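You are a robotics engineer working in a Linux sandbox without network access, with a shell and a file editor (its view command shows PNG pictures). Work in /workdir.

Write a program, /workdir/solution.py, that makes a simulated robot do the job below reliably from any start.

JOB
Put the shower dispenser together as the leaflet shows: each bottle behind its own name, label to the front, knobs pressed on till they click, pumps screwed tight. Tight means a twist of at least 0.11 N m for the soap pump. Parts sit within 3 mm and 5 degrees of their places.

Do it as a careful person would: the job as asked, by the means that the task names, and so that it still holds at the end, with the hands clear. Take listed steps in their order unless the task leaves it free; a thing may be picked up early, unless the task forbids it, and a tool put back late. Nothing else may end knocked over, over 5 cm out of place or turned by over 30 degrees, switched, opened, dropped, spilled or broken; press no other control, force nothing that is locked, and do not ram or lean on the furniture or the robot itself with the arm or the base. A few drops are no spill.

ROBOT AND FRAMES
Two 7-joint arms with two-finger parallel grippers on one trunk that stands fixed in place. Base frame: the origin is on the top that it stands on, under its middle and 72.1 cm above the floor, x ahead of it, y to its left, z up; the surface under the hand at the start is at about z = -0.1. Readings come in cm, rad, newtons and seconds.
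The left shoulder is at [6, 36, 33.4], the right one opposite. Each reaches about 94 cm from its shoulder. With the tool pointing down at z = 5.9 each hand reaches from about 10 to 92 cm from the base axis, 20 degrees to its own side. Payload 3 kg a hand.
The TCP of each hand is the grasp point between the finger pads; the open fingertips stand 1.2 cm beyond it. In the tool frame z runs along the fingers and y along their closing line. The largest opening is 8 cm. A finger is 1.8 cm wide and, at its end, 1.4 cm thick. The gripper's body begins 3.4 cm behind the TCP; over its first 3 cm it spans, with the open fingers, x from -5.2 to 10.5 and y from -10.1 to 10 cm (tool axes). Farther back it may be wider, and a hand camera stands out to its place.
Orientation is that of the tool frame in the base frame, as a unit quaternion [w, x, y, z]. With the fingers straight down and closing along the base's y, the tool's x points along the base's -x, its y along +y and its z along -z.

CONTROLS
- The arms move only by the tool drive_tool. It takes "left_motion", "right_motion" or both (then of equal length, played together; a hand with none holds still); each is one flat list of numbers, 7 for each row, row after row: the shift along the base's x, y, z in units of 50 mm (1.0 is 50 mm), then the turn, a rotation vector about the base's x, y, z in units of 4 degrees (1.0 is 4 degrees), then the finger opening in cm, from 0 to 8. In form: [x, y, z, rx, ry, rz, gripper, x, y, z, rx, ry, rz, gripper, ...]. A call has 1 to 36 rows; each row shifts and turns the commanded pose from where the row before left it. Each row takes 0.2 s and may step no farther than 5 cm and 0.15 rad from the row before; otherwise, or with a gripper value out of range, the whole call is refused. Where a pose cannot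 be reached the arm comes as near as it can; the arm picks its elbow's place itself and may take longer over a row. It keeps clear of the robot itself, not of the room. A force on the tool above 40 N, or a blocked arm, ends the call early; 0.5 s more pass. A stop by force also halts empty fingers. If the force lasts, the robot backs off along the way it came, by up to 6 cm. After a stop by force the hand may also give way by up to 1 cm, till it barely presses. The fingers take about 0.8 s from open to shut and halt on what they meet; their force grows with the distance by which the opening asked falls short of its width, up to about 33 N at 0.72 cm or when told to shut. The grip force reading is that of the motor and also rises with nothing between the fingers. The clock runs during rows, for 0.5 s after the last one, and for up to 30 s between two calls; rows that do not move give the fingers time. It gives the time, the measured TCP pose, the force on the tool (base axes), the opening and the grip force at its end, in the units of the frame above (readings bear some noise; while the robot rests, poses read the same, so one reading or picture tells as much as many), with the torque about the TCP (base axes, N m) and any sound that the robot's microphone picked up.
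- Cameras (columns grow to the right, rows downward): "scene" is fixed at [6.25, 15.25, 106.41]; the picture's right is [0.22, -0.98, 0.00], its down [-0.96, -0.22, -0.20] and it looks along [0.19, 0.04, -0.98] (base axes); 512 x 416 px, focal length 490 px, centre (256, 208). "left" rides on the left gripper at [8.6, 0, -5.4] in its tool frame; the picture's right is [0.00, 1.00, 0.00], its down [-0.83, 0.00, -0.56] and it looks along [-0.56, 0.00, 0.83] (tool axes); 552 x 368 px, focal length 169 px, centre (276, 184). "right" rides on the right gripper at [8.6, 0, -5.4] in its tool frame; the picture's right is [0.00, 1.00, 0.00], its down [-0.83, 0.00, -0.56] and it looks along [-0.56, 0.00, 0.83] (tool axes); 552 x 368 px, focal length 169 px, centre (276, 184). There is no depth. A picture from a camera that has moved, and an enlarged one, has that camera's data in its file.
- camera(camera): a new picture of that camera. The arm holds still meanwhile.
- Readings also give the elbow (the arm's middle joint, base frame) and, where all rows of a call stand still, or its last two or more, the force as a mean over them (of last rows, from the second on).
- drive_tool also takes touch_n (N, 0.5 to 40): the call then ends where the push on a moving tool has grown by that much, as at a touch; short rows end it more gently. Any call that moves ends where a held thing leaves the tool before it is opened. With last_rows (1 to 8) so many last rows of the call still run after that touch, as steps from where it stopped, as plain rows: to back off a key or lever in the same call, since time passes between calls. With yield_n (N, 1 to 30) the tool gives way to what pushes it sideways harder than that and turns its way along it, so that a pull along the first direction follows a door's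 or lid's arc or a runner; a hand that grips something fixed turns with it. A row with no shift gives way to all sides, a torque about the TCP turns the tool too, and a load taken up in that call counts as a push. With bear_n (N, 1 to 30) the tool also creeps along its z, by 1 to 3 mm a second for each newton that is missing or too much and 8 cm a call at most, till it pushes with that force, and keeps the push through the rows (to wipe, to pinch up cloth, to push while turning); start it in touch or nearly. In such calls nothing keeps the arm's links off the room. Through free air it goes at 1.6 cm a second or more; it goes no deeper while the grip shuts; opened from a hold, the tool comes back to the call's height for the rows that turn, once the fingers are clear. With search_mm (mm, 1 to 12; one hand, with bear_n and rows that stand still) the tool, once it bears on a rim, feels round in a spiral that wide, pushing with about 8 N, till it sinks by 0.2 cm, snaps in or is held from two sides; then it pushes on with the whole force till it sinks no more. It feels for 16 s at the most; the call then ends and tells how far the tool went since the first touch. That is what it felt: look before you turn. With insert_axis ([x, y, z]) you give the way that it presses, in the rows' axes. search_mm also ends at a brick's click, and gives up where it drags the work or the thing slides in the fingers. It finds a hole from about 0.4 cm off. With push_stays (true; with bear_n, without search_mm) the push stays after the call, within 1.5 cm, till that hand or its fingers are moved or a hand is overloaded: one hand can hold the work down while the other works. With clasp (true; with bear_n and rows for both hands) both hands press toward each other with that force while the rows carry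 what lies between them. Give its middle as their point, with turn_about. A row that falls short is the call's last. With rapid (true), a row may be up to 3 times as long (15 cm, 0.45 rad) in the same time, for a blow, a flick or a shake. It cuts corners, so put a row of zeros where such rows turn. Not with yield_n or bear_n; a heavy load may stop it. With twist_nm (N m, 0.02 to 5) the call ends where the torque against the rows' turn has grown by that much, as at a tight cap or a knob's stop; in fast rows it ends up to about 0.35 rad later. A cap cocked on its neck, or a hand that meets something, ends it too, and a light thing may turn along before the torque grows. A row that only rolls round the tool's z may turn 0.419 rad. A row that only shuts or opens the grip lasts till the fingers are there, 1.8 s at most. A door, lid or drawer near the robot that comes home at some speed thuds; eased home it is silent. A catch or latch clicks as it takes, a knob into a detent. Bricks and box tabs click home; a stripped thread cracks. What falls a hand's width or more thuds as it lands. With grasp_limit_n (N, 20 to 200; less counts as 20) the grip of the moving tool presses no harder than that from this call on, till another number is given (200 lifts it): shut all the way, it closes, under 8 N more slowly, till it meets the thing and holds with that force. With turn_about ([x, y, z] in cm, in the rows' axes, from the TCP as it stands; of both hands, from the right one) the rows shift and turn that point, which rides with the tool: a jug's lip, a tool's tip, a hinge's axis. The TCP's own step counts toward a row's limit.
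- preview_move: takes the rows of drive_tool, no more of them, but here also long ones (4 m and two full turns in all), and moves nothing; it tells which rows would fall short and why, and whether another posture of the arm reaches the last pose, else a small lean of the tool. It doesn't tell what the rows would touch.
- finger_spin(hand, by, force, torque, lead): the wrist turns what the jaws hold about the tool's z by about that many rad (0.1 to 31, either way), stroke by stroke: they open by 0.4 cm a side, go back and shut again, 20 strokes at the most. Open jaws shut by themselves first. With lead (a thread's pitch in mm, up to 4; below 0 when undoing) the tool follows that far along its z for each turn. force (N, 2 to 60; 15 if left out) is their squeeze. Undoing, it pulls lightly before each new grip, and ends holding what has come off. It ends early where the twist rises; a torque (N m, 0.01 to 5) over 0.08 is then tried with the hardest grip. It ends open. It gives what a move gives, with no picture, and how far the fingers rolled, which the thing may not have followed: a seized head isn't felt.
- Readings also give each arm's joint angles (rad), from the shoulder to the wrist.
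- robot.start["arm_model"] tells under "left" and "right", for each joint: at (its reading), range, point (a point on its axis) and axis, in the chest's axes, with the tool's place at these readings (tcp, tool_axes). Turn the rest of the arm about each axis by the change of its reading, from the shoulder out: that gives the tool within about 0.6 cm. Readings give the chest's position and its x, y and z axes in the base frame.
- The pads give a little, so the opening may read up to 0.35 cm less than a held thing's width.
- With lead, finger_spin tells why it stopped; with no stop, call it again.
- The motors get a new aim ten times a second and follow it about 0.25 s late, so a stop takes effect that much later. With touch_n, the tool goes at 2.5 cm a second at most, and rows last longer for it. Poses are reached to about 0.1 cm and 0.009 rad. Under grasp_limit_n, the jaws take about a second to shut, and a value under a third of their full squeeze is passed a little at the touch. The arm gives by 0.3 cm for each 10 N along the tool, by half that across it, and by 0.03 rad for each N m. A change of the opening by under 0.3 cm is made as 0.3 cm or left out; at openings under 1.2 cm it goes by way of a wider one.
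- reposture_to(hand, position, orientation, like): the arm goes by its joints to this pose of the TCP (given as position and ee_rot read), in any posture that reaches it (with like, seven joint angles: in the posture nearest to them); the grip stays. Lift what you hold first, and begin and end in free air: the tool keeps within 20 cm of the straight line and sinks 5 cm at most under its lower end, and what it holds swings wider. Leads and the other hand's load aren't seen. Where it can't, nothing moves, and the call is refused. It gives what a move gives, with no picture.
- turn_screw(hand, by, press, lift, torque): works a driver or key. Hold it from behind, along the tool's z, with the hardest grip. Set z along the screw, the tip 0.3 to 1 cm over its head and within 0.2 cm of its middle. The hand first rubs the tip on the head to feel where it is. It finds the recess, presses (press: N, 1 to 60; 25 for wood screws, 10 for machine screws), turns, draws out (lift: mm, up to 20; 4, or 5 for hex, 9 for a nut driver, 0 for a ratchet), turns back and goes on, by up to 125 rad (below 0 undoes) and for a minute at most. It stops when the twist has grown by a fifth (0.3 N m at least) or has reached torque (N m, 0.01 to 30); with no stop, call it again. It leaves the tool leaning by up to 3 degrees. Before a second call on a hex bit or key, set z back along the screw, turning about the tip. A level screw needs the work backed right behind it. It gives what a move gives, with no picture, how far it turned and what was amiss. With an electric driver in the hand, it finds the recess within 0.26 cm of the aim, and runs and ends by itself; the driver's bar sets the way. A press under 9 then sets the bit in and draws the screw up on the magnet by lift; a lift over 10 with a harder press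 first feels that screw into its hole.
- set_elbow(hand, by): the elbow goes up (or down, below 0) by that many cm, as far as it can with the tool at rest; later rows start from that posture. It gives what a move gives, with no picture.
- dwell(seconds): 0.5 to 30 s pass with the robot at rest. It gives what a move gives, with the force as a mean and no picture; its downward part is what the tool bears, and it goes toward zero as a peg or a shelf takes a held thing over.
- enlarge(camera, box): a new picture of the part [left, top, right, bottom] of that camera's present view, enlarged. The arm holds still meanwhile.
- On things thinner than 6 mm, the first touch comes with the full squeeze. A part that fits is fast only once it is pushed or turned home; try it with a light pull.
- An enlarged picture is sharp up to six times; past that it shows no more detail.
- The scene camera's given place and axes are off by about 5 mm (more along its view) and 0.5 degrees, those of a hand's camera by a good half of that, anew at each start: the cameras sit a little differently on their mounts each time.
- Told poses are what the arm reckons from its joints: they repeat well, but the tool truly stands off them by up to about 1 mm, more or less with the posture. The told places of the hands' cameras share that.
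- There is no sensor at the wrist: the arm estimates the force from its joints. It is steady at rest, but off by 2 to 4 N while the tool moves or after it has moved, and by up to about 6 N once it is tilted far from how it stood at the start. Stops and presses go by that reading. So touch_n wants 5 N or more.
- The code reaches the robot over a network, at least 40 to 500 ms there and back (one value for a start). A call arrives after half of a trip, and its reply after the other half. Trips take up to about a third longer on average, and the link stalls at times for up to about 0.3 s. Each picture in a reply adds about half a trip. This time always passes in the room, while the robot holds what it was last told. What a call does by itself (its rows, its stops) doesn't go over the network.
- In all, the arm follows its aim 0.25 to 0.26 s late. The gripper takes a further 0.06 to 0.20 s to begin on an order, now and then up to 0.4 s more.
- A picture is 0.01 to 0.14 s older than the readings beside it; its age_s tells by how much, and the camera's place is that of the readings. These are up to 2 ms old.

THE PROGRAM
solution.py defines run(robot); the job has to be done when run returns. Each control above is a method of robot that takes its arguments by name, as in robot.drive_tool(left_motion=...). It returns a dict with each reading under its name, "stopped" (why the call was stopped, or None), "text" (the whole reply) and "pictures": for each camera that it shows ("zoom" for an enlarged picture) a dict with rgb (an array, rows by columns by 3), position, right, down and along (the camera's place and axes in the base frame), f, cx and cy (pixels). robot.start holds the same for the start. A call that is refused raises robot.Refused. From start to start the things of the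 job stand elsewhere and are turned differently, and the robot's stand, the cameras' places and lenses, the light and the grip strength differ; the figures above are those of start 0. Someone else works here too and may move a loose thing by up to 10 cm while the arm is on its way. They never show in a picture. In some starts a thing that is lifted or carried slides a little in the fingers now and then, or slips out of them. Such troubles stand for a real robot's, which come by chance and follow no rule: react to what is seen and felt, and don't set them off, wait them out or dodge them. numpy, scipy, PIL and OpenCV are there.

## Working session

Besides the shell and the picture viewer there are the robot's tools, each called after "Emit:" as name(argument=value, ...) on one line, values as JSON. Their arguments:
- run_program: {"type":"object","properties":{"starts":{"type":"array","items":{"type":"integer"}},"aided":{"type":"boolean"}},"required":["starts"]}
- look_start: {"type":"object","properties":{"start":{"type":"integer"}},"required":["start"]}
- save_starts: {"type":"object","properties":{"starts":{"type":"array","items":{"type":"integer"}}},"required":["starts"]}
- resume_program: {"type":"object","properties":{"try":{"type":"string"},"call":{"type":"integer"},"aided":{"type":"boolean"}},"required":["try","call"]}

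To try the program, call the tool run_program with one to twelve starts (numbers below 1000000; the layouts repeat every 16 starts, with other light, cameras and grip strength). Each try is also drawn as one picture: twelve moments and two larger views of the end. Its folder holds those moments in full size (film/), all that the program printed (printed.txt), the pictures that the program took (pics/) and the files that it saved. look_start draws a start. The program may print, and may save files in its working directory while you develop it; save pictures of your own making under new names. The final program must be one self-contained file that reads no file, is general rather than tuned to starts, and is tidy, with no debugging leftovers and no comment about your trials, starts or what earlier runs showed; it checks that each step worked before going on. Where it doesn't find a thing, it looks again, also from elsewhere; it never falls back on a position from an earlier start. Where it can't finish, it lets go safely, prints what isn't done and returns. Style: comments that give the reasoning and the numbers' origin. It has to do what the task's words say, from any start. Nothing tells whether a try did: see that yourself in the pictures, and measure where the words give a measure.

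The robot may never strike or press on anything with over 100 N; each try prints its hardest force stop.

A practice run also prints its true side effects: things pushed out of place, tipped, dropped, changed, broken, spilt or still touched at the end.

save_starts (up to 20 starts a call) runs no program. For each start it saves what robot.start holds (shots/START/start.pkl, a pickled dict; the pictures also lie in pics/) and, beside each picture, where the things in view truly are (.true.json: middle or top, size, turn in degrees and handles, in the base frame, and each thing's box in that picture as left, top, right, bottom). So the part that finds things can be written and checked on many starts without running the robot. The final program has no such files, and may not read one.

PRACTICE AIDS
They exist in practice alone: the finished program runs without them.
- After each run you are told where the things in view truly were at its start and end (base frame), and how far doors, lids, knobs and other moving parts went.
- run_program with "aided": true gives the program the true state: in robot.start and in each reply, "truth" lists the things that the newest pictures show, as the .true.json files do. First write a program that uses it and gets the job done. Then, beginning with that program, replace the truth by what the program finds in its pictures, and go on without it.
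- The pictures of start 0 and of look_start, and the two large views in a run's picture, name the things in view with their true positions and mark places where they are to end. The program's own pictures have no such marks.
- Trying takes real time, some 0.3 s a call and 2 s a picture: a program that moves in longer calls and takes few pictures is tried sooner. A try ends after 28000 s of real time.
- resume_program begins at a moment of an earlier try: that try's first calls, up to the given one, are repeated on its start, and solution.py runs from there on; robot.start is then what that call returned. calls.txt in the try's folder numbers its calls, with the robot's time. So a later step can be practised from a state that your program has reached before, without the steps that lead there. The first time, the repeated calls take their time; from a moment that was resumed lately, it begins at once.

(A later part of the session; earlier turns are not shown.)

```bash
cd /workdir; cat src/79_fit.py src/80_job.py
```

```text
# ---------------------------------------------------------------------------
# Fitting parts to the caddy
# ---------------------------------------------------------------------------

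class Fitting:
    GIVE = np.array([0.015, 0.015, 0.03])       # cm by which the arm yields to a newton
    OVERRUN = 0.5       # rad past the thread's end: plain to see, yet the nozzle stays clear of the fingers

    def __init__(self, handling):
        self.handling, self.survey = handling, handling.survey
        self.kit, self.eyes, self.body = handling.kit, handling.eyes, handling.body

    def fit(self, hand):
        """Seat the load, make it fast if it is a knob or a pump, and let go. False if it can't get there."""
        part = self.body.load[hand][0]
        seats = self.kit.free_seats(part)
        try:
            seat = seats[self.handling.bring(hand, [self.kit.caddy.pose @ seat for seat in seats])]
        except NoWay:
            return False
        self.aim(hand)
        work = {DISH: self.lay_in, KNOB: self.press_on, PUMP: self.set_on}.get(part.shape, self.slide_in)
        work(hand, part, seat)
        self.body.release(hand, self.handling.LOOSE)
        return True

    def fasten(self, part):
        """Come back to a knob or a pump that is in its place, but still loose."""
        handling = self.handling
        hand, hold = handling.approach(part, handling.picks(part))
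        self.survey.measure_caddy(hand)
        if part.shape is PUMP:
            handling.grip(hand, part, hold)
            self.screw(hand, part)
            self.body.release(hand, handling.LOOSE)
        else:
            # Shut fingertips on its top cannot slide along it, as a grip can.
            self.body.set_opening(hand, 0, wait=3)
            tips = frame(apply(part.pose, (0, 0, KNOB_HIGH + 0.5)), self.body.tool(hand)[:3, :3])
            self.body.glide_exactly(hand, tips @ shift(z=-FINGERTIP))
            self.press(hand, part, self.body.force(hand), self.body.catches)

    def check(self, part):
        """See whether the part is in its seat, and fast if it has to be."""
        view, fast = self.survey.view_seated(part), part.clicked or part.shape is not KNOB
        if part.shape is PUMP:
            lag = self.survey.nozzle_lag(part, view)
            self.turn(part, -lag)
            print('   lag', round(lag, 2), 'turned', round(part.turned, 2)) #DEV
            fast = lag > self.OVERRUN / 3
        if not self.survey.is_in_seat(part, view):
            part.doubts += 1
            # A second look may clear the doubt. If not, what isn't fast yet is treated as if it had been dropped.
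            if part.doubts % 2 == 0 and not (part.clicked or part.turned):
                part.seat = None
                part.lose()
            raise Trouble(f"the {part.name} does not look properly seated")
        part.done, part.doubts = fast, 0

    def aim(self, hand):
        """Measure load and caddy with one camera in one posture, so that their errors cancel."""
        body, caddy, here = self.body, self.kit.caddy, self.body.tool(hand)

        def shown(tool):
            return self.eyes.share_past_load(hand, tool, apply(caddy.pose, CADDY.points[::5]))

        if body.load[hand][0].shape in (BAR, DISH):
            # These hide what they go onto, so the hand steps aside, best to the front, till a quarter of that shows.
            front = -here[:3, 1] * np.sign(here[:3, 1] @ caddy.pose[:3, 1])
            asides = [frame(side * front + back * here[:3, 0] * (1, 1, 0) + up * UP) @ here
                      for side in (5, -5, 3, 10, -10, 15) for up in (1.5, 6, 12) for back in (3, 0)]
            asides.sort(key=lambda aside: -min(shown(aside), 0.25))
            body.step_to(hand, next((aside for aside in asides if body.is_free(hand, aside)), here), speed=4.0)
        if shown(body.tool(hand)) > 0.08:
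            self.survey.measure_caddy(hand)
        if apart(body.tool(hand), here) > 1:
            body.glide(hand, here, speed=4.0)
        self.handling.measure_grip(hand)

    def slide_in(self, hand, part, seat):
        caddy = self.kit.caddy.pose
        asides = [0.14 * side * caddy[:3, axis] for axis in (1, 0) for side in (-1, 1)]     # there is 1 mm of play
        self.handling.lower_into(hand, caddy @ seat, part.entry + 0.4, asides)
        self.kit.put(part, seat)

    # -- the dish -----------------------------------------------------------------

    def feel(self, hand, way):
        """Creep this way until the load touches, and ease off again. False if it meets nothing."""
        touched = self.body.step(hand, way, speed=0.3, touch_n=6.0)["stopped"]
        print('   felt', P(inverse(self.kit.caddy.pose @ shift(0, DISH_Y, FLOOR)) @ self.kit.dish.pose), self.body.force(hand), bool(touched), [(t['centre'], t.get('tilt'), t.get('foot_top_z')) for t in self.body.readings.get('truth', []) if 'dish' in t['name']]) #DEV
        self.body.step(hand, -0.06 * unit(way), speed=0.3)
        return bool(touched)

    def lay_in(self, hand, dish, seat):
        """The dish has under 1 mm of play, less than the camera may be off by, so it is put in by touch.

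        It comes down clear of the wall behind it, to just over the 0.7 cm lip, and is brought up to that wall.
        The end that is farther from the fingers is let down on the lip, and drops in when the other is pushed home."""
        handling, caddy = self.handling, self.kit.caddy.pose
        end = np.copysign(1, (self.body.tool(hand) - dish.pose)[:3, 3] @ caddy[:3, 0])
        out = caddy @ shift(-0.35 * end, -0.5) @ seat
        handling.hold_at(hand, shift(z=dish.entry + 0.4) @ out)
        if handling.lower(hand, shift(z=0.85) @ out, beyond=0) > 0.4:
            raise Trouble("the dish met something on its way down")
        self.feel(hand, 0.9 * caddy[:3, 1])
        for _ in range(3):
            if handling.lower(hand, caddy @ seat, speed=0.5) > 0.55:
                self.feel(hand, 0.6 * caddy[:3, 1])
            elif not self.feel(hand, 0.9 * end * caddy[:3, 0]):
                break
            elif handling.lower(hand, caddy @ seat, speed=0.5) < handling.HOME:
                return self.kit.put(dish, seat)
        raise Trouble("the dish did not go down into its place")

    # -- knobs ------------------------------------------------------------------

    def press(self, hand, knob, unloaded, catches):
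        """Push down step by step until it clicks, up to a third over the 25 N that such a fit may take."""
        body = self.body
        for _ in range(18):
            push = body.force(hand) - unloaded
            print('   press', body.tool(hand)[:3, 3], push, body.catches) #DEV
            if body.catches > catches or push[2] > 31:
                break
            # It needs a straight push, and a stretched arm strays sideways as it presses.
            body.step(hand, (*(self.GIVE * push)[:2], -0.13), speed=0.7)
        body.step(hand, self.GIVE * (body.force(hand) - unloaded), speed=2.5)
        knob.clicked = body.catches > catches
        print('   eased', body.tool(hand)[:3, 3], body.force(hand) - unloaded, body.catches) #DEV

    def press_on(self, hand, knob, seat):
        body, goal = self.body, self.kit.caddy.pose @ seat
        self.handling.hold_at(hand, shift(z=knob.entry + 0.3) @ goal)
        unloaded, catches = body.force(hand), body.catches
        # Its bore is a sliding fit that takes about 10 N. If it bears on the pin's tip, the hand feels round.
        if self.handling.lower(hand, goal, force=12.0, speed=0.6) > 1.0:
            body.step(hand, wait=3, bear_n=10.0, search_mm=4.0, insert_axis=[0.0, 0.0, -1.0])
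            print('   FELT', P(inverse(goal) @ knob.pose)) #DEV
            if knob.pose[2, 3] > goal[2, 3] + 1.0:
                raise Trouble("the knob did not find its pin")
        self.kit.put(knob, seat)
        self.press(hand, knob, unloaded, catches)

    # -- pumps --------------------------------------------------------------------

    def set_on(self, hand, pump, seat):
        handling = self.handling
        handling.hold_at(hand, shift(z=pump.entry + 0.4) @ self.kit.caddy.pose @ seat)
        if handling.lower(hand, shift(z=2.0) @ self.kit.caddy.pose @ seat, beyond=0, speed=2.5) > 0.5:
            raise Trouble("the pump's tube did not go into the bottle")
        self.aim(hand)
        # It is not rubbed round on the neck, since a rocking bottle levers the bar against the knobs.
        asides = [(0.12 * x, 0.12 * y, 0) for x, y in itertools.product((0, 1, -1), repeat=2)][1:]
        handling.lower_into(hand, self.kit.caddy.pose @ seat, 1.5, sorted(asides, key=np.linalg.norm), speed=1.0)
        self.kit.put(pump, seat)
        pump.turned = 0.0
        self.screw(hand, pump)

    def turn(self, pump, angle):
        """Note that the pump has gone on down its thread."""
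        pump.turned += angle
        self.kit.put(pump, pump.seat @ shift(z=-LEAD * angle / (2 * np.pi)) @ spin(z=-angle))

    def room_to_turn(self, hand, pump, way):
        """How far the hand can go round the pump: clockwise (way 1), which tightens, or back (-1)."""
        body, arm, axis = self.body, self.body.arms[hand], frame(pump.pose[:3, 3])
        here = body.tool(hand)
        most = abs((arm.high if way * arm.roll_sign > 0 else arm.low)[6] - body.joints(hand)[6]) - 0.2
        if tilt(here) < np.pi - 0.1:
            most = min(most, 0.65)      # a leaning hand would swing the whole arm round
        poses = [axis @ spin(z=-way * angle) @ inverse(axis) @ here for angle in np.arange(0.1, most, 0.1)]
        return 0.1 * body.free_steps(hand, poses, body.surroundings(pump), HAND_BALLS)

    def shift_grip(self, hand, pump):
        """Let go, pass over the nozzle, and take the head again with the wrist wound back."""
        body = self.body
        body.release(hand, self.handling.GAPE)
        body.step(hand, 2.4 * UP, speed=5.0)
        above = shift(z=2.4) @ pump.pose @ pump.holds[0][1]
        skew = heading(body.tool(hand)) - heading(above)
        if tilt(body.tool(hand)) < np.pi - 0.05:
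            body.glide(hand, above @ spin(z=-skew), speed=4.0)
        # The nozzle may point to either side of the hand, so the holds are half a turn apart.
        back = self.room_to_turn(hand, pump, -1)
        back -= (skew + back) % np.pi
        if back < 0.3:
            raise Trouble("the hand has no room to turn the pump")
        body.step(hand, twist=back * UP, rate=1.5)
        self.handling.grip(hand, pump, pump.holds[0][1] @ spin(z=-skew - back))

    def screw(self, hand, pump):
        """Turn the pump to its thread's end and on, so that the fingers, at their full grip, slip round its head.

        That takes about 0.4 N m, and it shows afterwards as a lag of the nozzle. The torque estimate is off by
        0.2 N m, too much to tell 0.11 by, so it only guards against a much harder stop."""
        body = self.body
        body.trail[hand].clear()        # it won't lead back from where the wrist ends up
        end = THREAD if pump.turned < THREAD else pump.turned + np.pi
        while pump.turned < end + self.OVERRUN - 0.05:
            # The overrun is made slowly and in one grip.
            last = pump.turned > end - 0.25
            wanted = end + (self.OVERRUN if last else -0.15) - pump.turned
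            leaning = pump.turned > 0 and tilt(body.tool(hand)) < np.pi - 0.1
            if leaning or self.room_to_turn(hand, pump, 1) < (wanted if last else 0.3):
                self.shift_grip(hand, pump)
            angle, before = min(self.room_to_turn(hand, pump, 1), wanted), body.tool(hand)
            # The thread takes the collar under a light push.
            push = {"bear_n": 5.0} if pump.turned == 0 or end > THREAD else {}
            stopped = body.step(hand, -UP * LEAD * angle / (2 * np.pi), -angle * UP,
                                rate=0.3 if last or end > THREAD else 0.74, twist_nm=0.8 if last else 0.5,
                                turn_about=(pump.pose - before)[:3, 3].tolist(), **push)["stopped"]
            angle = (heading(before) - heading(body.tool(hand)) + 0.3) % (2 * np.pi) - 0.3
            print('   turned', round(pump.turned + angle, 2), stopped, P(inverse(self.kit.caddy.pose) @ pump.pose), body.force(hand), body.readings[f'{hand}_ft_torque']) #DEV
            self.turn(pump, angle)
            if stopped or angle < 0.05:
                break


# ---------------------------------------------------------------------------
# The job
# ---------------------------------------------------------------------------

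class Job:
    ATTEMPTS = 20       # for each part
    DETOUR = 2.0        # the cost of setting a part down on the way, against that of awkward postures

    def __init__(self, robot):
        self.kit = Kit()
        self.room = Room(self.kit.things)
        self.body = Body(robot, self.room)
        self.eyes = Eyes(self.body)
        self.survey = Survey(self.kit, self.eyes)
        self.handling = Handling(self.survey)
        self.fitting = Fitting(self.handling)
        self.robot = robot #DEV

    def work(self):
        if not self.insist("looking round", self.survey.begin, lambda: self.room.bar_rest is not None, 4):
            return
        for part in self.kit.parts:
            checkpoint(self, self.kit.parts.index(part)) #DEV
            # Later parts can go on over one that is in its place, even if it couldn't be confirmed.
            if not self.assemble(part) and part.seat is None:
                return
            self.secure_knobs(part)

    def insist(self, what, step, is_done, attempts):
        bumped = False
        for _ in range(attempts):
            if is_done():
                break
            try:
                self.clear_hands()
                if bumped:
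                    # Something isn't where it was taken to be. Looking for the caddy also checks all round it.
                    bumped = False
                    self.kit.lose_caddy()
                step()
            except Trouble as trouble:
                print(f"{what}: {trouble}")
                bumped |= isinstance(trouble, Bump)
                print('TROUBLE at call', self.robot.n) #DEV
                checkpoint(self, f't{self.robot.n}') #DEV
        return is_done()

    def assemble(self, part, attempts=ATTEMPTS):
        def step():
            self.survey.locate(self.kit.caddy, part, *self.kit.bottles, *self.kit.pumps)
            if part.seat is None:
                self.place(part)
            elif not part.doubts % 2 and part.shape in (KNOB, PUMP) and not part.clicked:
                self.fitting.fasten(part)
            if part.seat is not None and not part.done:
                self.fitting.check(part)

        self.handling.tried.clear()
        return self.insist(part.name, step, lambda: part.done, attempts)

    def secure_knobs(self, latest):
        """A pop tells that a knob has come out of its catch: most likely the one next to the latest part."""
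        knobs = [knob for knob in self.kit.knobs if knob.clicked]
        knobs.sort(key=lambda knob: apart(knob.seat, latest.seat))
        if self.body.catches >= len(knobs):
            return
        print("A knob has popped loose, so it is pressed on again.")
        for attempts, knob in itertools.product((1, 6), knobs):
            if self.body.catches < len(knobs):
                knob.clicked = knob.done = False
                self.assemble(knob, attempts)
        for knob in knobs:
            knob.clicked = knob.done = self.body.catches >= len(knobs)

    def place(self, part):
        """Carry the part to its seat or, if no good hold suits both ends, to a spot from where one does."""
        handling, kit = self.handling, self.kit
        hand = next((hand for hand, load in self.body.load.items() if load), None)
        if hand is None:
            # A hand that is to stand a pump up needs the rack to itself, so the other pumps go first.
            in_rack = [pump for pump in kit.pumps if pump.seat is None and not pump.fallen]
            if part.shape is PUMP and part.fallen and in_rack:
                return self.assemble(in_rack[0], 3)
            if not part.fallen:
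                self.survey.find_label(part)
            # Ways that are open in the model, yet fail again and again, count as shut.
            picks = handling.picks(part) if len(handling.tried) < 24 else []
            seats = [kit.caddy.pose @ seat for seat in kit.free_seats(part)]
            ways = handling.ways(part, [pick for pick in picks if part.is_ready(pick[2])], seats)
            if not ways or ways[0][0] > picks[0][0] + self.DETOUR:
                relays = handling.relays(part, picks)
                if relays and (not ways or relays[0][0] + self.DETOUR < ways[0][0]):
                    print('RELAY') #DEV
                    return handling.set_down(handling.take(part, relays))
            if not ways and part.askew and not part.fallen:
                part.fallen = True
                raise NoWay(f"the {part.name} lies too much askew for its usual holds")
            if not ways:
                return self.make_room(part)
            hand = handling.take(part, ways)
        held, grip = self.body.load[hand]
        # After three tries in one grip, that grip may be what is wrong.
        handling.uses += 1
        if not (held is part and handling.uses <= 3 and part.is_ready(inverse(grip)) and self.fitting.fit(hand)):
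            handling.set_down(hand)

    def make_room(self, part):
        """No hand can get at the part, so the nearest bottle that is still on the table is moved off."""
        handling = self.handling
        handling.tried.clear()
        near = [bottle for bottle in self.kit.bottles if bottle is not part and bottle.seat is None
                and np.linalg.norm(bottle.middle - part.middle) < handling.ELBOW_ROOM]
        for bottle in sorted(near, key=lambda bottle: np.linalg.norm(bottle.middle - part.middle)):
            relays = handling.relays(bottle, handling.picks(bottle))
            if relays:
                return handling.set_down(handling.take(bottle, relays))
        part.lose()
        raise NoWay(f"no hand can get at the {part.name}")

    def clear_hands(self):
        body = self.body
        for hand in HANDS:
            # What is in its seat may be fast there, and must not be pulled on.
            if body.load[hand] and body.load[hand][0].seat is not None:
                body.release(hand)
            if not body.load[hand] and body.asked[hand] == 0:
                body.set_opening(hand, body.opening(hand) + 1.0, wait=3)
            body.rise(hand)

    def put_down(self):
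        def step():
            self.survey.locate(self.kit.caddy)
            self.handling.set_down(hand)

        for hand in HANDS:
            if self.body.load[hand]:
                self.insist("putting down", step, lambda: not self.body.load[hand], 2)

    def let_go(self):
        """Whatever is still held is left right under the hand."""
        body = self.body
        for hand in HANDS:
            if body.load[hand]:
                body.trail[hand].append(body.tool(hand))
                height = body.load[hand][0].corners()[:, 2].min() - self.room.level
                body.step(hand, -height * UP, touch_n=self.handling.TOUCH)
                body.release(hand)


def run(robot):
    robot = Proxy(robot) #DEV
    job = Job(robot)
    for stage in (job.work, job.put_down, job.let_go, job.clear_hands):
        try:
            stage()
        except Exception as trouble:     # whatever went wrong, the hands still have to let go and get clear
            print(f"Stopped: {trouble}.")
            import traceback; print(traceback.format_exc()) #DEV
    missing = [part.name for part in job.kit.parts if not part.done]
    print("Not done: " + ", ".join(missing) if missing else "The dispenser is put together.")
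    print('cpu', time.process_time()) #DEV
```

```bash
cd /workdir; cat src/60_body.py | cut -c1-150
```

```text
# ---------------------------------------------------------------------------
# Moving
# ---------------------------------------------------------------------------

class Trouble(Exception):
    """A step did not work out. The job then looks again and repeats it."""


class NoWay(Trouble):
    """A move cannot be made; nothing has been touched."""


class Bump(Trouble):
    """A move through what should be free air has been stopped."""


def other_than(hand):
    return HANDS[hand == "left"]


def between(one, other, share):
    twist = turn_vector(other[:3, :3] @ one[:3, :3].T)
    return frame(one[:3, 3] + share * (other[:3, 3] - one[:3, 3]), turn(share * twist) @ one[:3, :3])


def load_balls(shape, grip):
    """Balls over a held part's surface, in the tool frame."""
    points = np.unique(np.round(shape.points / 1.5), axis=0, return_index=True)[1]
    return np.c_[apply(grip, shape.points[points]), np.full(len(points), 0.3)]


class Body:
    """The robot, with its latest readings. It knows the room and keeps the arms clear of it."""

    WALL_GAP = 2.5          # the walls are known to about 1.5 cm
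    TRAVEL_GAP = 2.5        # between a travelling hand, or its load, and other things
    ARM_GAP = 9.0           # between the two arms: reposture_to wants about 8 cm ...
    NEAR_GAP = 4.5          # ... and drive_tool about 4
    BUMP = 12.0             # N: twice what the force estimate may be off by in a tilting move

    def __init__(self, robot, room):
        self.robot, self.room = robot, room
        self.readings = dict(robot.start)
        self.arms = {hand: Arm(robot.start, hand) for hand in HANDS}
        self.asked = {hand: 8.0 for hand in HANDS}      # the opening that each hand was last told
        self.load = {hand: None for hand in HANDS}      # (thing, its pose in the tool frame)
        self.trail = {hand: [] for hand in HANDS}       # tool poses that lead back to travelling height
        self.fixed = [(STAND, np.eye(4)), (BOOM, BOOM_POSE)] \
            + [(FOOT, shift(*arm.shoulder[:2])) for arm in self.arms.values()]
        self.fixed_blocks = Blocks(self.fixed)
        self.feet = {hand: Blocks([foot]) for hand, foot in zip(HANDS, self.fixed[2:])}
        self.random = np.random.default_rng(0)
        self.still = True
        self.catches = 0        # how many knobs have been heard to snap on, and not to pop off again

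    def call(self, control, **arguments):
        try:
            reply = getattr(self.robot, control)(**arguments)
        except self.robot.Refused as refusal:
            raise NoWay(f"{control} was refused: {refusal}") from None
        self.readings.update(reply)
        self.still = control == "dwell"
        heard = "".join(line for line in reply["text"].splitlines() if line.startswith("heard"))
        self.catches += heard.count("snap") - heard.count("pop")
        for hand, load in self.load.items():
            if load:
                part, grip = load
                part.pose = self.tool(hand) @ grip
                empty = self.opening(hand) < 0.5 * part.width_at(inverse(grip))
                if empty or "left the tool" in (reply["stopped"] or ""):
                    self.load[hand] = None
                    part.lose()
                    raise Trouble(f"the {part.name} slipped out of the fingers")
        return reply

    def settle(self):
        """The arm creeps on by about half a millimetre after a move."""
        if not self.still:
            self.call("dwell", seconds=0.5)

    def joints(self, hand):
        return np.array(self.readings[f"{hand}_joint angles"], float)

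    def opening(self, hand):
        return self.readings[f"{hand}_gripper_width"]

    def force(self, hand):
        return np.array(self.readings[f"{hand}_ft_force"], float)

    def tool(self, hand):
        axes = Rotation.from_quat(np.roll(self.readings[f"{hand}_ee_rot"], -1)).as_matrix()
        return frame(self.readings[f"{hand}_position"], axes)

    def balls(self, hand, joints=None):
        """Arm and hand together, for each posture."""
        joints = self.joints(hand) if joints is None else joints
        arm = self.arms[hand]
        parts = arm.balls(joints), carried(arm.tool_pose(joints), HAND_HULL)
        return np.hstack([part[0] for part in parts]), np.hstack([part[1] for part in parts])

    # -- clearance ----------------------------------------------------------

    def tool_gaps(self, poses, balls, blocks, floor=0.0):
        """Gaps from balls that ride on the tool to the table, to the things on it and to the robot's fixed parts."""
        centres, radii = carried(poses, balls)
        above = (centres[..., 2] - radii).min(1) - self.room.level - floor
        return np.array([above, blocks.gap(centres, radii), self.fixed_blocks.gap(centres, radii)])

    def tool_gap(self, poses, balls, blocks, floor=0.0):
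        return self.tool_gaps(poses, balls, blocks, floor).min(0)

    def travel_slack(self, poses, balls, blocks):
        return self.tool_gap(poses, balls, blocks, self.room.cruise) - self.TRAVEL_GAP

    def arm_slack(self, hand, joints, blocks, travelling):
        return self.arm_slacks(hand, joints, blocks, travelling).min(0)

    def arm_slacks(self, hand, joints, blocks, travelling):
        """How much more room than needed the arm has from walls, things and the robot's own parts."""
        arm = self.arms[hand]
        centres, radii = self.balls(hand, joints)
        links = np.r_[arm.ball_links, np.full(len(HAND_HULL), 7)]

        def of(first, last):
            chosen = (links >= first) & (links <= last)
            return centres[:, chosen], radii[chosen]

        outer = of(2, 6)
        body = carried(arm.tool_pose(joints), HAND_BALLS)
        foot = self.feet[other_than(hand)]
        shoulder = self.arms[other_than(hand)].shoulder[None, None], np.array([10.0])
        return np.array([self.room.wall_gap(*of(2, 7)) - self.WALL_GAP,
                         (outer[0][..., 2] - outer[1]).min(1) - travelling * self.room.cruise - 2,
                         blocks.gap(*of(2, 5)) - 1.5, blocks.gap(*of(6, 6)) - 0.3,
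                         self.fixed_blocks.gap(*outer) - 1.5, self.fixed_blocks.gap(*body) - 2.3,
                         foot.gap(*outer, 13.0) - (self.ARM_GAP if travelling else self.NEAR_GAP),
                         ball_gap(of(2, 7), shoulder) - travelling * self.ARM_GAP,
                         foot.gap(*body, 8.0) - (self.NEAR_GAP if travelling else 3.0),
                         ball_gap(of(0, 1), of(5, 6)) - 1, ball_gap(of(0, 3), body) - 1.5])

    def travel_balls(self, hand):
        balls = [HAND_BALLS, finger_balls(self.opening(hand))]
        if self.load[hand]:
            balls.append(load_balls(self.load[hand][0].shape, self.load[hand][1]))
        return np.vstack(balls)

    def surroundings(self, *but):
        return self.room.blocks([*but, *(load[0] for load in self.load.values() if load)])

    # -- choosing postures ----------------------------------------------------

    def strain(self, hand, joints, slack):
        return self.arms[hand].awkwardness(joints) + 0.25 * np.maximum(3 - slack, 0) ** 2

    def follow(self, hand, lines, blocks, travelling=True):
        """The best postures along each line of tool poses: (costs, joints). No way costs infinity."""
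        arm, lines = self.arms[hand], np.array(lines)
        costs, chosen = np.full(len(lines), np.inf), np.zeros(lines.shape[:2] + (7,))
        if not len(lines):
            return costs, chosen
        if len(lines) > 100:    # in lots, to spare memory
            lots = [self.follow(hand, lines[k:k + 100], blocks, travelling) for k in range(0, len(lines), 100)]
            return tuple(np.concatenate(column) for column in zip(*lots))
        seeds = [np.vstack([self.joints(hand), arm.seeds(line[0], 0 if travelling else 10, self.random)])
                 for line in lines]
        owner = np.repeat(np.arange(len(lines)), len(seeds[0]))
        path, cost = np.vstack(seeds)[:, None], np.zeros(len(owner))
        for k in range(lines.shape[1]):
            joints, good = arm.solve(lines[owner, k], path[:, -1])
            if k:
                good &= np.abs(joints - path[:, -1])[:, :6].max(1) < 0.7
            if not good.any():
                return costs, chosen
            slack = np.full(len(good), -1.0)
            slack[good] = self.arm_slack(hand, joints[good], blocks, travelling)
            cost = np.maximum(cost, self.strain(hand, joints, slack))
            good = slack > 0
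            path, cost, owner = np.hstack([path, joints[:, None]])[good], cost[good], owner[good]
            if not good.any():
                return costs, chosen
        cost += 0.1 * np.abs(path[:, -1] - self.joints(hand)).max(1)
        for k in np.argsort(-cost):
            costs[owner[k]], chosen[owner[k]] = cost[k], path[k, 1:]
        return costs, chosen

    def dips(self, hand, goals, heights, openings, blocks):
        """Like follow, for going straight up from each tool pose among the things."""
        costs, chosen = np.full(len(goals), np.inf), np.zeros((len(goals), 2, 7))
        poses = np.repeat(goals[:, None], 2 + int(max(heights) / 2), 1)
        poses[..., 2, 3] += np.linspace(0, heights, poses.shape[1]).T

        def gaps(lines, balls):
            return self.tool_gap(lines.reshape(-1, 4, 4), balls, blocks).reshape(len(lines), -1).min(1)

        body, fingers = gaps(poses, HAND_BALLS), np.zeros(len(goals))
        for opening in set(openings):
            fingers[openings == opening] = gaps(poses[openings == opening], finger_balls(opening))
        free = (body > 0.5) & (fingers > 0)
        costs[free], chosen[free] = self.follow(hand, poses[free][:, [0, -1]], blocks, False)
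        return costs + np.maximum(1.8 - body, 0), chosen

    def way_out(self, hand, joints, pairs):
        """Postures, joined by straight tool moves, from one among the things to one fit for travel; or None.

        pairs: balls that ride on the tool, each lot with the blocks that it has to keep off."""
        arm, ways, count = self.arms[hand], [(0.0, [joints])], 150
        both, blocks = np.vstack([balls for balls, _ in pairs]), pairs[0][1]

        def gaps(poses):
            return np.min([self.tool_gap(poses, *pair) for pair in pairs], 0)

        least_gap = min(0.8, gaps(arm.tool_pose(joints))[0] - 0.1)
        least_slack = min(0.0, self.arm_slack(hand, joints, blocks, False)[0] - 0.1)
        # Straight up if that is roomy; else random legs, each round going on from the best ends so far.
        for tries in (4, count, count, count):
            parents = self.random.integers(len(ways), size=tries)
            now, cost = np.array([ways[k][1][-1] for k in parents]), np.array([ways[k][0] for k in parents])
            starts = arm.tool_pose(now)
            wild = self.random.uniform(0, 1, (tries, 1)) * (np.arange(tries)[:, None] > 3)
            moves, twists = wild * self.random.normal(0, 8, (tries, 3)), wild * self.random.normal(0, 0.3, (tries, 3))
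            centres, radii = carried(starts, both)
            short = self.room.level + self.room.cruise + self.TRAVEL_GAP - (centres[..., 2] - radii).min(1)
            stretch = 1 + wild[:, 0] * np.where(np.arange(tries) % 3 == 2, -1, 0.25)
            moves[:, 2] = (np.maximum(short, 0) + 2.5) * stretch
            moves[:4, 2] += (0, 2, 4, 6)
            cost += 0.03 * np.linalg.norm(moves, axis=1) + 0.5 * np.linalg.norm(twists, axis=1)
            alive = np.arange(tries)
            for share in np.linspace(0.1, 1, 10):
                poses = starts[alive]
                poses[:, :3, :3] = Rotation.from_rotvec(share * twists[alive]).as_matrix() @ poses[:, :3, :3]
                poses[:, :3, 3] += share * moves[alive]
                moved, good = arm.solve(poses, now[alive], rounds=12)
                slack, gap = self.arm_slack(hand, moved, blocks, False), gaps(poses)
                good &= (np.abs(moved - now[alive]).max(1) < 0.3) & (slack > least_slack) & (gap > least_gap)
                now[alive] = moved
                cost[alive] += 0.1 * (self.strain(hand, moved, slack) + 2 * np.maximum(2 - gap, 0))
                alive = alive[good]
                if not len(alive):
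                    break
            else:
                slack = np.minimum(self.arm_slack(hand, now[alive], blocks, True),
                                   self.travel_slack(arm.tool_pose(now[alive]), both, blocks))
                if slack.max() > 0:
                    k = min(alive[slack > 0], key=lambda k: cost[k] + 0.5 * arm.awkwardness(now[k]))
                    return ways[parents[k]][1] + [now[k]]
                best = alive[np.argsort(cost[alive] - 0.3 * slack)[:8]]
                ways = ways[:1] + [(cost[k], ways[parents[k]][1] + [now[k]]) for k in best]
        return None

    def free_steps(self, hand, poses, blocks, balls):
        """How many of these tool poses, which lead on from the present one, the arm can pass through."""
        arm, joints = self.arms[hand], [self.joints(hand)]
        for pose in poses:
            reached, good = arm.solve(pose, joints[-1:])
            if not good[0]:
                break
            joints.append(reached[0])
        joints = np.array(joints)
        slacks = np.array([self.arm_slack(hand, joints, blocks, False),
                           self.tool_gap(arm.tool_pose(joints), balls, blocks) - 0.8,
                           ball_gap(self.balls(hand, joints), self.balls(other_than(hand))) - self.NEAR_GAP])
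        return int(np.cumprod(np.all(slacks >= np.minimum(slacks[:, :1] - 0.1, 0), 0)).sum()) - 1

    def is_free(self, hand, goal):
        """Whether the tool, with its load, can go straight from here to a pose close by."""
        poses = [between(self.tool(hand), goal, k / 6) for k in range(1, 7)]
        return self.free_steps(hand, poses, self.surroundings(), self.travel_balls(hand)) == len(poses)

    def can_glide(self, hand, poses):
        """Ask the robot itself whether it can go through these poses, since its own limits are what counts."""
        rows = []
        for here, there in zip([self.tool(hand), *poses], poses):
            leg = np.r_[(there[:3, 3] - here[:3, 3]) / 5, np.degrees(turn_vector(there[:3, :3] @ here[:3, :3].T)) / 4]
            rows += [*(leg / 4).tolist(), self.asked[hand]] * 4
        text = self.robot.preview_move(**{f"{hand}_motion": rows})["text"]
        if "fall short" in text: print('   preview', text[:260]) #DEV
        return "fall short" not in text

    # -- moves ----------------------------------------------------------------

    def swing(self, hand, route, splits=3):
        """Go along a route. False if the arm took another posture on the way, for which the rest wasn't planned."""
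        for joints in route:
            halves = [(self.joints(hand) + joints) / 2, joints]
            poses = self.arms[hand].tool_pose(np.linspace(self.joints(hand), joints, 20))
            # reposture_to is free to choose its way and knows no walls; short legs leave it little choice.
            tilting = np.linalg.norm(np.diff(poses[:, 2, :3], axis=0), axis=1).sum()
            if tilting > (0.6 if self.load[hand] else 1.2):
                as_planned = self.swing(hand, halves, splits)
            else:
                try:
                    self.call("reposture_to", hand=hand, position=poses[-1, :3, 3].tolist(), like=joints.tolist(),
                              orientation=np.roll(Rotation.from_matrix(poses[-1, :3, :3]).as_quat(), 1).tolist())
                    as_planned = True
                    if np.abs(self.joints(hand) - joints).max() > 0.3: print('   POSTURE', joints, self.joints(hand)) #DEV
                except NoWay:
                    # A leg that the robot refuses may yet go in shorter ones.
                    if not splits:
                        raise
                    as_planned = self.swing(hand, halves, splits - 1)
            if self.readings["stopped"]:
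                raise Bump(self.readings["stopped"])
            if not as_planned or (np.abs(self.joints(hand) - joints).max() > 0.3 and joints is not route[-1]):
                return False
        return True

    def make_way(self, hand, passing, working, thorough):
        """Take the other arm away if it is near postures that this one will travel through or work in."""
        idle = other_than(hand)
        centres, radii = self.balls(hand, np.array([*passing, *working]))
        margins = np.array([self.ARM_GAP] * len(passing) + [self.NEAR_GAP] * len(working))
        swept = centres.reshape(1, -1, 3), (margins[:, None] + radii).ravel()
        now = ball_gap(self.balls(idle), swept)[0]
        if now > 2:
            return
        foot = shift(*self.arms[idle].shoulder[:2])
        spots = [[foot @ spin(z=bearing) @ shift(out, 0, high) @ pointing_down(0)]
                 for bearing in rad(np.arange(-100, 101, 20)) for out in (32, 42, 52) for high in (34, 48)]
        costs, joints = self.follow(idle, spots, self.surroundings())
        gaps, beside = np.array([[ball_gap(self.balls(idle, posture), other)[0] for other in (swept, self.balls(hand))]
                                 for posture in joints[:, 0]]).T
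        costs = np.where((gaps > now + 0.5) & (beside > self.ARM_GAP),
                         costs - 0.3 * np.minimum(gaps, 16) - 2 * np.minimum(gaps, 2), np.inf)
        for rank, k in enumerate(np.argsort(costs)[:6]):
            route = np.isfinite(costs[k]) and Router(self, idle, joints[k, 0]).route(thorough and rank > 3)
            with contextlib.suppress(NoWay):
                if route and self.swing(idle, route):
                    return

    def travel(self, hand, goal, then=(), thorough=False):
        """Go through free air to a posture. then: postures that will follow, which need room too."""
        for either in HANDS:
            self.rise(either)
        for _ in range(3):
            route = Router(self, hand, goal, alone=True).route(thorough)
            if route:
                legs = zip([self.joints(hand)] + route, route)
                self.make_way(hand, [joints for leg in legs for joints in np.linspace(*leg, 10)], then, thorough)
                route = Router(self, hand, goal).route(thorough, route[:-1])
            if not route:
                break
            if self.swing(hand, route):
                return
        raise NoWay(f"no clear way for the {hand} arm")

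    def descend(self, hand, poses):
        """Go in among the things, slowly enough to stop at a touch, and remember the way back."""
        for pose in poses:
            self.trail[hand].append(self.tool(hand))
            self.glide(hand, pose, touch_n=self.BUMP)
        self.trail[hand].append(self.tool(hand))

    def rise(self, hand):
        """Go back the way the hand came, and on until hand and load are fit for travel."""
        trail, self.trail[hand] = self.trail[hand], []
        if trail and trail[-1][2, 3] > self.tool(hand)[2, 3] + 0.2:
            # No part weighs near 12 N, so a load that pulls back that hard is caught on something.
            if self.step(hand, UP * (trail[-1][2, 3] - self.tool(hand)[2, 3]), touch_n=self.BUMP)["stopped"] \
                    and self.load[hand]:
                raise Trouble(f"the {self.release(hand).name} is stuck")
        for pose in trail[::-1]:
            if apart(pose, self.tool(hand)) > 0.5 or angle_between(pose, self.tool(hand)) > 0.05:
                if not self.gets_to(hand, pose):
                    break
        for _ in range(4):
            balls, blocks = self.travel_balls(hand), self.surroundings()
            if self.travel_slack(self.tool(hand)[None], balls, blocks)[0] >= -0.5:
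                return
            way = self.way_out(hand, self.joints(hand), [(balls, blocks)])
            poses = self.arms[hand].tool_pose(way[1:]) if way else [shift(z=3.0) @ self.tool(hand)]
            all(self.gets_to(hand, pose, touch_n=self.BUMP) for pose in poses)

    def gets_to(self, hand, goal, **options):
        """A straight move that may fail."""
        stopped = self.step_to(hand, goal, **options)["stopped"]
        return not stopped and apart(self.tool(hand), goal) < 1.0 and angle_between(self.tool(hand), goal) < 0.1

    def step(self, hand, move=(0, 0, 0), twist=(0, 0, 0), speed=12.0, rate=0.6, wait=0, **options):
        """Shift (cm) and turn (rad) the tool evenly, at speed cm/s or rate rad/s; then wait some rows."""
        count = int(np.ceil(max(np.linalg.norm(move) / speed, np.linalg.norm(twist) / rate, 0.1) / 0.2))
        count = min(count, 36 - wait)
        row = [*np.divide(move, 5 * count), *np.degrees(twist) / (4 * count), self.asked[hand]]
        rows = row * count + [0, 0, 0, 0, 0, 0, self.asked[hand]] * wait
        return self.call("drive_tool", **{f"{hand}_motion": [float(v) for v in rows]}, **options)

    def step_to(self, hand, goal, **options):
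        here = self.tool(hand)
        return self.step(hand, goal[:3, 3] - here[:3, 3], turn_vector(goal[:3, :3] @ here[:3, :3].T), **options)

    def glide(self, hand, goal, **options):
        """A straight move that should meet nothing."""
        reply = self.step_to(hand, goal, **options)
        if reply["stopped"]:
            raise Bump(reply["stopped"])
        if apart(self.tool(hand), goal) > 1.0:
            raise Trouble(f"the {hand} hand fell short of its goal")

    def glide_exactly(self, hand, goal, within=0.04):
        """One move ends up to a millimetre off; small further ones take up the rest."""
        for _ in range(3):
            self.glide(hand, goal, speed=4.0, wait=2)
            if apart(self.tool(hand), goal) < within and angle_between(self.tool(hand), goal) < within / 8:
                break

    def set_opening(self, hand, width, **options):
        self.asked[hand] = float(np.clip(width, 0, 8))
        return self.step(hand, **options)

    def release(self, hand, spare=1.0):
        """Let go of the load, and return it."""
        (part, grip), self.load[hand] = self.load[hand], None
        self.set_opening(hand, max(part.span_at(inverse(grip)), self.opening(hand)) + spare, wait=3)
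        return part
```

```bash
cd /workdir/dev; cat fake.py exb.py cmp.py why.py; cat /tmp/ex.txt | head -50; cat par.sh; cat r6.py
```

```text
from lib import *
class Fake:
    class Refused(Exception): pass
    def __init__(s,st): s.start=st
def true_pose(t):
    T=shift(t['centre'][0],t['centre'][1],t['foot_top_z'][0])@spin(z=rad(t['yaw']))
    return T@shift(0,1,TUBE) if 'pump' in t['name'] else T
def fake_job(s):
    st,T=shot(s);j=Job(Fake(st))
    first=[j.eyes.view(p,c) for c,p in st['pictures'].items()]
    j.room.table,j.room.width=find_table(first)
    by=lambda n:[true_pose(t) for t in T if n in t['name']]
    for n,ts in (('caddy',[j.kit.caddy]),('leaflet',[j.kit.leaflet]),('dish',[j.kit.dish]),('shampoo',j.kit.bottles[:1]),('condi',j.kit.bottles[1:2]),('body',j.kit.bottles[2:]),('bar',[j.kit.bar]),('knob',j.kit.knobs),('pump',j.kit.pumps)):
        for t,p in zip(ts,by(n)): t.pose=p
    j.room.level=j.kit.caddy.pose[2,3];j.room.unseen=0
    j.kit.rack.pose=shift(*np.mean([p.pose[:2,3] for p in j.kit.pumps],0),j.room.level)@spin(z=heading(j.kit.pumps[0].pose))
    return j
def load(r,cal=None):
    v=View(r,r['camera'],r['cal'] if cal is None else cal.get(r['camera'],np.zeros(6)),r['opening']);v.colours=Colours(v.rgb);v.robot=np.unpackbits(r['robot'])[:v.rgb[...,0].size].reshape(v.rgb.shape[:2])>0;return v
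def ck_job(path):
    c=pickle.load(open(path,'rb'));os.makedirs('/tmp/w',exist_ok=True);cwd=os.getcwd();os.chdir('/tmp/w')
    j=restore(Fake(c['readings']),os.path.join(cwd,path));os.chdir(cwd);return j
def pic(j,path,cam):
    d=json.load(open(path[:-4]+'.json'));d['rgb']=cv2.imread(path)[...,::-1];return j.eyes.view(d,cam)
def lastpic(run,n):
    "file of the picture taken at the program's call n"
    k=sum(1 for l in open(f'{run}/trace.txt') if l.split()[0].isdigit() and int(l.split()[0])<=n and l.split()[2] in('camera','enlarge'))
    return sorted((f for f in glob.glob(f'{run}/pics/*.png') if '/000_' not in f),key=lambda f:int(os.path.basename(f).split('_')[0]))[k-1]
"benchmark of search_freely on saved examinations: python exb.py tag files"
from fake import *
import lib,re;lib.show=lambda *a:None;lib.print=lambda *a,**k:None
def truth(d,n,part,guess):
    key=part.name if part.shape not in(KNOB,PUMP) else 'lock knob' if part.shape is KNOB else 'soap pump'
    L=[]
    for l in open(d+'/trace.txt'):
        w=l.split()
        if w and w[0].isdigit() and int(w[0])>n: break
        m=re.match(r'\s+TRUTH (.*) (\[.*\]) (\S+) (\S+)',l)
        if m and m[1]==key: L.append((np.array(eval(m[2])),eval(m[4]) or 0))
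    if not L: return None
    if part.shape in(KNOB,PUMP):
        g=apply(guess,part.shape.middle);near=[t for t in L if np.linalg.norm((t[0]-g)[:2])<6]
        return near[-1] if near else L[-1]
    return L[-1]
for f in sys.argv[1:]:
    n=int(f.split('_')[-1][:-4]);d=os.path.dirname(f)
    try: j=ck_job(f'{d}/ck_x{n}.pkl')
    except Exception as e: continue
    i,guess,vs=pickle.load(open(f,'rb'));vs=[load(v) for v in vs];part=j.kit.parts[i]
    t=truth(d,n,part,guess)
    if t is None or len(vs)<2: continue
    t0=time.time();s,pose=j.eyes.search_freely(part,vs,guess)
    there=np.linalg.norm((t[0]-apply(guess,part.shape.middle))[:2])
    if pose is None: pose=guess
    c=apply(pose,part.shape.corners);err=np.linalg.norm(((c.min(0)+c.max(0))/2-t[0]));err=min(err,np.linalg.norm(apply(pose,part.shape.middle)-t[0]));dt=abs(np.degrees(tilt(pose))-t[1])
    if part.shape in(DISH,BAR): dt=min(dt,abs(180-np.degrees(tilt(pose))-t[1]))
    good=err<1.2 and dt<12
    builtins.print(d[8:],n,part.name.replace(' ','_'),f'there {there:.0f} score {s:.2f} err {err:.1f} dt {dt:.0f} tilt {t[1]}',('OK' if good else 'FALSE') if s>.45 else 'weak' if good else 'MISS' if there<7 else 'none',f'{time.time()-t0:.0f}s',flush=True)
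import sys
A,B=({tuple(l.split()[:3]):l.split()[3:] for l in open(f)} for f in sys.argv[1:3])
for k in sorted(A):
    a,b=A[k],B.get(k)
    if b is None: print(k,'missing');continue
    sa,sb=float(a[3]),float(b[3])
    if max(sa,sb)>.4 and (abs(sa-sb)>.04 or abs(float(a[5])-float(b[5]))>.5 or abs(float(a[7])-float(b[7]))>10 or .4<sb<.56): print(*k,'|',*a[1:11:2],a[10],'|',*b[3:9:2],b[10],b[11])
from fake import *
import lib
j=ck_job(sys.argv[1]);H=j.handling;b=j.body
part=j.kit.parts[int(sys.argv[2])]
if part.pose is None: part.pose=part.last_pose
print(P(part.pose),part.askew,part.fallen,'rack',P(j.kit.rack.pose),'table',P(j.room.table),j.room.width)
holds=part.present_holds(True);goals=np.array([part.pose@h for _,h in holds]);blocks=b.surroundings(part)
body=b.tool_gap(goals,HAND_BALLS,blocks);fing=b.tool_gap(goals,finger_balls(part.span_at(holds[0][1])+H.GAPE),blocks)
print(len(holds),(body>.5).sum(),(fing>0).sum(),((body>.5)&(fing>0)).sum())
ok=np.flatnonzero((body>.5)&(fing>0))
for k in ok[np.argsort(-body[ok])][:int(sys.argv[3])]:
    r=[]
    for h in HANDS:
        a=b.arms[h];q,g=a.solve(goals[k],a.seeds(goals[k],30,b.random))
        if g.any():
            s=b.arm_slacks(h,q[g],blocks,False);m=s.min(0).argmax();r.append((h,int(g.sum()),int(s[:,m].argmin()),round(s[:,m].min(),1)))
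    print(P(goals[k]),goals[k][:3,2].round(2),round(body[k],1),round(fing[k],1),r)
print(len(H.picks(part)))
../runs/030_start7/ex_181.pkl
../runs/030_start7/ex_242.pkl
../runs/031_start10/ex_141.pkl
../runs/031_start11/ex_399.pkl
../runs/031_start11/ex_94.pkl
../runs/031_start14/ex_325.pkl
../runs/031_start4/ex_164.pkl
../runs/031_start7/ex_241.pkl
../runs/032_start0/ex_275.pkl
../runs/032_start0/ex_478.pkl
../runs/032_start0/ex_491.pkl
../runs/032_start0/ex_552.pkl
../runs/032_start0/ex_570.pkl
../runs/032_start0/ex_583.pkl
../runs/032_start0/ex_649.pkl
../runs/032_start0/ex_662.pkl
../runs/032_start0/ex_728.pkl
../runs/032_start0/ex_741.pkl
../runs/032_start0/ex_807.pkl
../runs/032_start0/ex_820.pkl
../runs/032_start0/ex_902.pkl
../runs/032_start0/ex_914.pkl
../runs/032_start0/ex_951.pkl
../runs/032_start0/ex_987.pkl
../runs/032_start12/ex_193.pkl
../runs/032_start12/ex_332.pkl
../runs/032_start12/ex_418.pkl
../runs/032_start12/ex_430.pkl
../runs/032_start12/ex_448.pkl
../runs/032_start12/ex_481.pkl
../runs/032_start12/ex_521.pkl
../runs/032_start12/ex_534.pkl
../runs/032_start12/ex_658.pkl
../runs/032_start3/ex_248.pkl
../runs/032_start3/ex_318.pkl
../runs/032_start3/ex_391.pkl
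../runs/032_start3/ex_423.pkl
../runs/032_start4/ex_234.pkl
../runs/032_start4/ex_391.pkl
../runs/032_start4/ex_597.pkl
../runs/032_start8/ex_286.pkl
../runs/032_start8/ex_359.pkl
../runs/032_start8/ex_435.pkl
../runs/032_start8/ex_477.pkl
../runs/032_start8/ex_564.pkl
../runs/032_start8/ex_682.pkl
../runs/032_start8/ex_716.pkl
../runs/032_start8/ex_729.pkl
../runs/032_start8/ex_745.pkl
../runs/032_start8/ex_79.pkl
#!/bin/bash
# par.sh script opts -- items : splits the items over two processes
export OMP_NUM_THREADS=1 OPENBLAS_NUM_THREADS=1
cmd=(); while [ "$1" != "--" ]; do cmd+=("$1"); shift; done; shift
a=();b=();i=0; for x in "$@"; do if (( i++ % 2 )); then b+=($x); else a+=($x); fi; done
timeout 570 python "${cmd[@]}" "${a[@]}" > /tmp/a.txt 2>&1 & timeout 570 python "${cmd[@]}" "${b[@]}" > /tmp/b.txt 2>&1; wait; cat /tmp/a.txt /tmp/b.txt
# practice only: lets parts fall on purpose at a random moment of their carriage, to exercise the recovery
DROPS={0:.9,1:.6,2:.5,3:.5,4:.3,5:.2,6:.2,7:.15,8:.1,9:.1}
_call=Body.call;_plan={};_rng=[]
def call_(b,control,**a):
    if not _rng: _rng.append(np.random.default_rng(int(b.robot.start['pictures']['scene']['rgb'].sum())%100000))
    rng=_rng[0];robot=b.robot
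    h=a.get('hand') or ('left' if 'left_motion' in a else 'right');l=b.load[h]
    if l and l[0].seat is None and control in('drive_tool','reposture_to'):
        part=l[0]
        if part not in _plan: _plan[part]=rng.integers(1,7) if rng.uniform()<DROPS[b.room.things.index(part)-3] else -1
        w=b.opening(h)+1.2;key=h+'_motion';rows=np.reshape(a.get(key,np.zeros(7)),(-1,7))
        if control=='reposture_to' or np.linalg.norm(rows[:,:3].sum(0))>.8:
            _plan[part]-=1
            if _plan[part]==0:
                if control=='drive_tool':
                    k=rng.integers(len(rows));rows[k:,6]=w;robot.drive_tool(**{**a,key:rows[:k+1].ravel().tolist()})
                else: _call(b,control,**a);robot.drive_tool(**{key:[0,0,0,0,0,0,w]*2})
                print('INDUCED',part.name,'call',robot.n) #DEV
                robot.dwell(seconds=1);control,a='drive_tool',{key:[0.]*7*3}
    return _call(b,control,**a)
Body.call=call_
def print(*a,**k):
    if 'file' in k: return builtins.print(*a,**k)
    builtins.print(*a,file=_log,flush=True)
    if str(a[0]).startswith(('Not done','Stopped','The disp')): builtins.print(str(a[0])[:60])
```

```bash
cd /workdir; cat dev/hook.py | head -120; grep -h "TRUTH.*leaflet" runs/047_start210/trace.txt | head -3; grep -n "leaflet" runs/047_start210/log.txt | head
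```

```text
# ---- development hooks (never in the final file)
import pickle, time, sys
np.set_printoptions(precision=2,suppress=True,linewidth=200)
import builtins,linecache
_log=open('log.txt','w') if __name__ not in('lib','__main__') else None
def print(*a,**k):
    if 'file' in k or _log is None: return builtins.print(*a,**k)
    builtins.print(*a,file=_log,flush=True);f=sys._getframe(1)
    if not linecache.getline(f.f_code.co_filename,f.f_lineno).rstrip().endswith('#DEV'): builtins.print(' '.join(map(str,a))[:130])
def dump(name,obj): pickle.dump(obj,open(name,'wb'))
def raw(v): return dict(rgb=v.rgb,f=v.f,cx=v.centre[0]+.5,cy=v.centre[1]+.5,position=v.told[:3,3],right=v.told[:3,0],down=v.told[:3,1],along=v.told[:3,2],camera=v.camera,opening=v.opening,robot=np.packbits(v.robot),cal=v.mount_error.copy())
def P(T): return 'None' if T is None else f"[{T[0,3]:.2f} {T[1,3]:.2f} {T[2,3]:.2f} yaw {np.degrees(heading(T)):.1f} tilt {np.degrees(tilt(T)):.1f}]"
class Proxy:
    """counts calls; keeps the first start on resume"""
    def __init__(s,robot,start=None,n=0):
        s._r=robot; s.start=start or robot.start; s.Refused=robot.Refused; s.n=n; s.seen={}; s.last={}; s.log=open('trace.txt','w')
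    def __getattr__(s,k):
        def f(**a):
            s.n+=1
            try: r=getattr(s._r,k)(**a)
            except s.Refused as e:
                s.n-=1;print('   ',s.n,k,s.last.get(a.get('hand','')+'_joint angles'),'REFUSED',e,{x:np.round(v,2).tolist() if isinstance(v,list) else v for x,v in a.items() if 'motion' not in x and x!='orientation'},file=s.log,flush=True); raise
            h=a.get('hand') or ('left' if 'left_motion' in a else 'right')
            b={x:(np.round(np.reshape(v,(-1,7)).sum(0)[:6]*[5,5,5,4,4,4],2).tolist(),len(v)//7,v[-1]) if 'motion' in x else np.round(v,2).tolist() if isinstance(v,list) else v for x,v in a.items() if x not in('orientation',)}
            rest=' | '.join(l for l in r['text'].split('\n') if not l.startswith(('left_','right_','chest','t:','truth','stops so far','head pan','left joints allow','right joints allow')))[:400] if k not in('camera','enlarge') else ''
            print(s.n,r.get('t'),k,b,'->',r.get(h+'_position'),'F',r.get(h+'_ft_force'),'M',r.get(h+'_ft_torque'),'w',r.get(h+'_gripper_width'),r.get(h+'_grasp_force'),rest,file=s.log,flush=True)
            for t in r.get('truth') or []:
                old=s.seen.setdefault(t['name'],[]);c=np.array(t['centre'])
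                if not any(np.linalg.norm(c-o[0])<.35 and abs(t.get('tilt',0)-o[1])<4 for o in old):
                    old.append((c,t.get('tilt',0)))
                    if not any(s.last.get(x+'_grasp_force',0)>8 and np.linalg.norm(c-s.last[x+'_position'])<9 for x in HANDS) or 'heard' in r['text']: print('   TRUTH',t['name'],t['centre'],t['yaw'],t.get('tilt'),file=s.log,flush=True)
            s.last.update(r)
            return r
        return f
def checkpoint(j,name):
    if not hasattr(j,'eyes'): j.eyes=j
    ts=j.room.things
    dump(f'ck_{name}.pkl',dict(n=j.robot.n,start={k:v for k,v in j.robot.start.items() if k!='truth'},cal=j.eyes.mount_error,asked=j.body.asked,trail=j.body.trail,readings={k:v for k,v in j.body.readings.items() if k not in('pictures','truth')},
        things=[{k:([ts.index(b) for b in v] if k=='bearers' else v) for k,v in vars(t).items() if k in('pose','seats','fitted','bearers','seat','done','clicked','doubts','width','turned','clues','last_pose','askew','fallen')} for t in ts],
        room={k:v for k,v in vars(j.room).items() if k!='things'},load={h:l and (ts.index(l[0]),l[1]) for h,l in j.body.load.items()}))
    print('checkpoint',name,'call',j.robot.n) #DEV
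def restore(robot,path):
    c=pickle.load(open(path,'rb'));j=Job(Proxy(robot,c['start'],c['n']));ts=j.room.things
    for t,d in zip(ts,c['things']):
        for k,v in d.items():
            if k=='facing': t.clues=np.array([1.,0,0,0])*v; t.done=d.get('seat') is not None
            elif k=='last_seen': t.last_pose=None if v is None else frame(v-t.shape.middle)
            elif k!='width': setattr(t,k,[ts[i] for i in v] if k=='bearers' else v)
    vars(j.room).update(c['room']);j.body.asked=c['asked'];j.body.catches=sum(k.clicked for k in j.kit.knobs);j.body.trail=c.get('trail',j.body.trail);j.body.readings.update(c['readings']);j.body.readings.update(robot.start)
    for h in HANDS:
        j.eyes.mount_error[h][:]=c['cal'][h];l=c['load'][h];j.body.load[h]=l and (ts[l[0]],l[1])
    return j
_n=[0]
def show(v,placed,tag,room=None):
    im=v.rgb.copy()
    for sh,T in placed:
        s=Sighting(v,sh,lambda x:inverse(v.pose)@T,[p for p in room.placed() if p[1] is not T] if room else ());s.search(None,0)
        if len(s.points)==0: continue
        for p,q in zip(s.start,s.pull(s.moved(None),max(1,.025*s.px_per_cm))[1]): cv2.circle(im,tuple((p*8).astype(int)),7,(0,255,0) if q>.4 else (0,80,255),-1,cv2.LINE_AA,3)
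    _n[0]+=1;cv2.imwrite(f'v{_n[0]:03d}_{tag}.jpg',im[...,::-1])
   TRUTH leaflet [59.2, -25.0, 12.6] -84.0 0
1:find leaflet 0.34 [52.17 -26.82 -0.00 yaw -79.5 tilt 0.0]
103:find leaflet 0.61 [58.03 -25.22 -0.54 yaw -80.6 tilt 0.0]
120:leaflet [58.03 -25.22 -0.54 yaw -80.6 tilt 0.0] 
```

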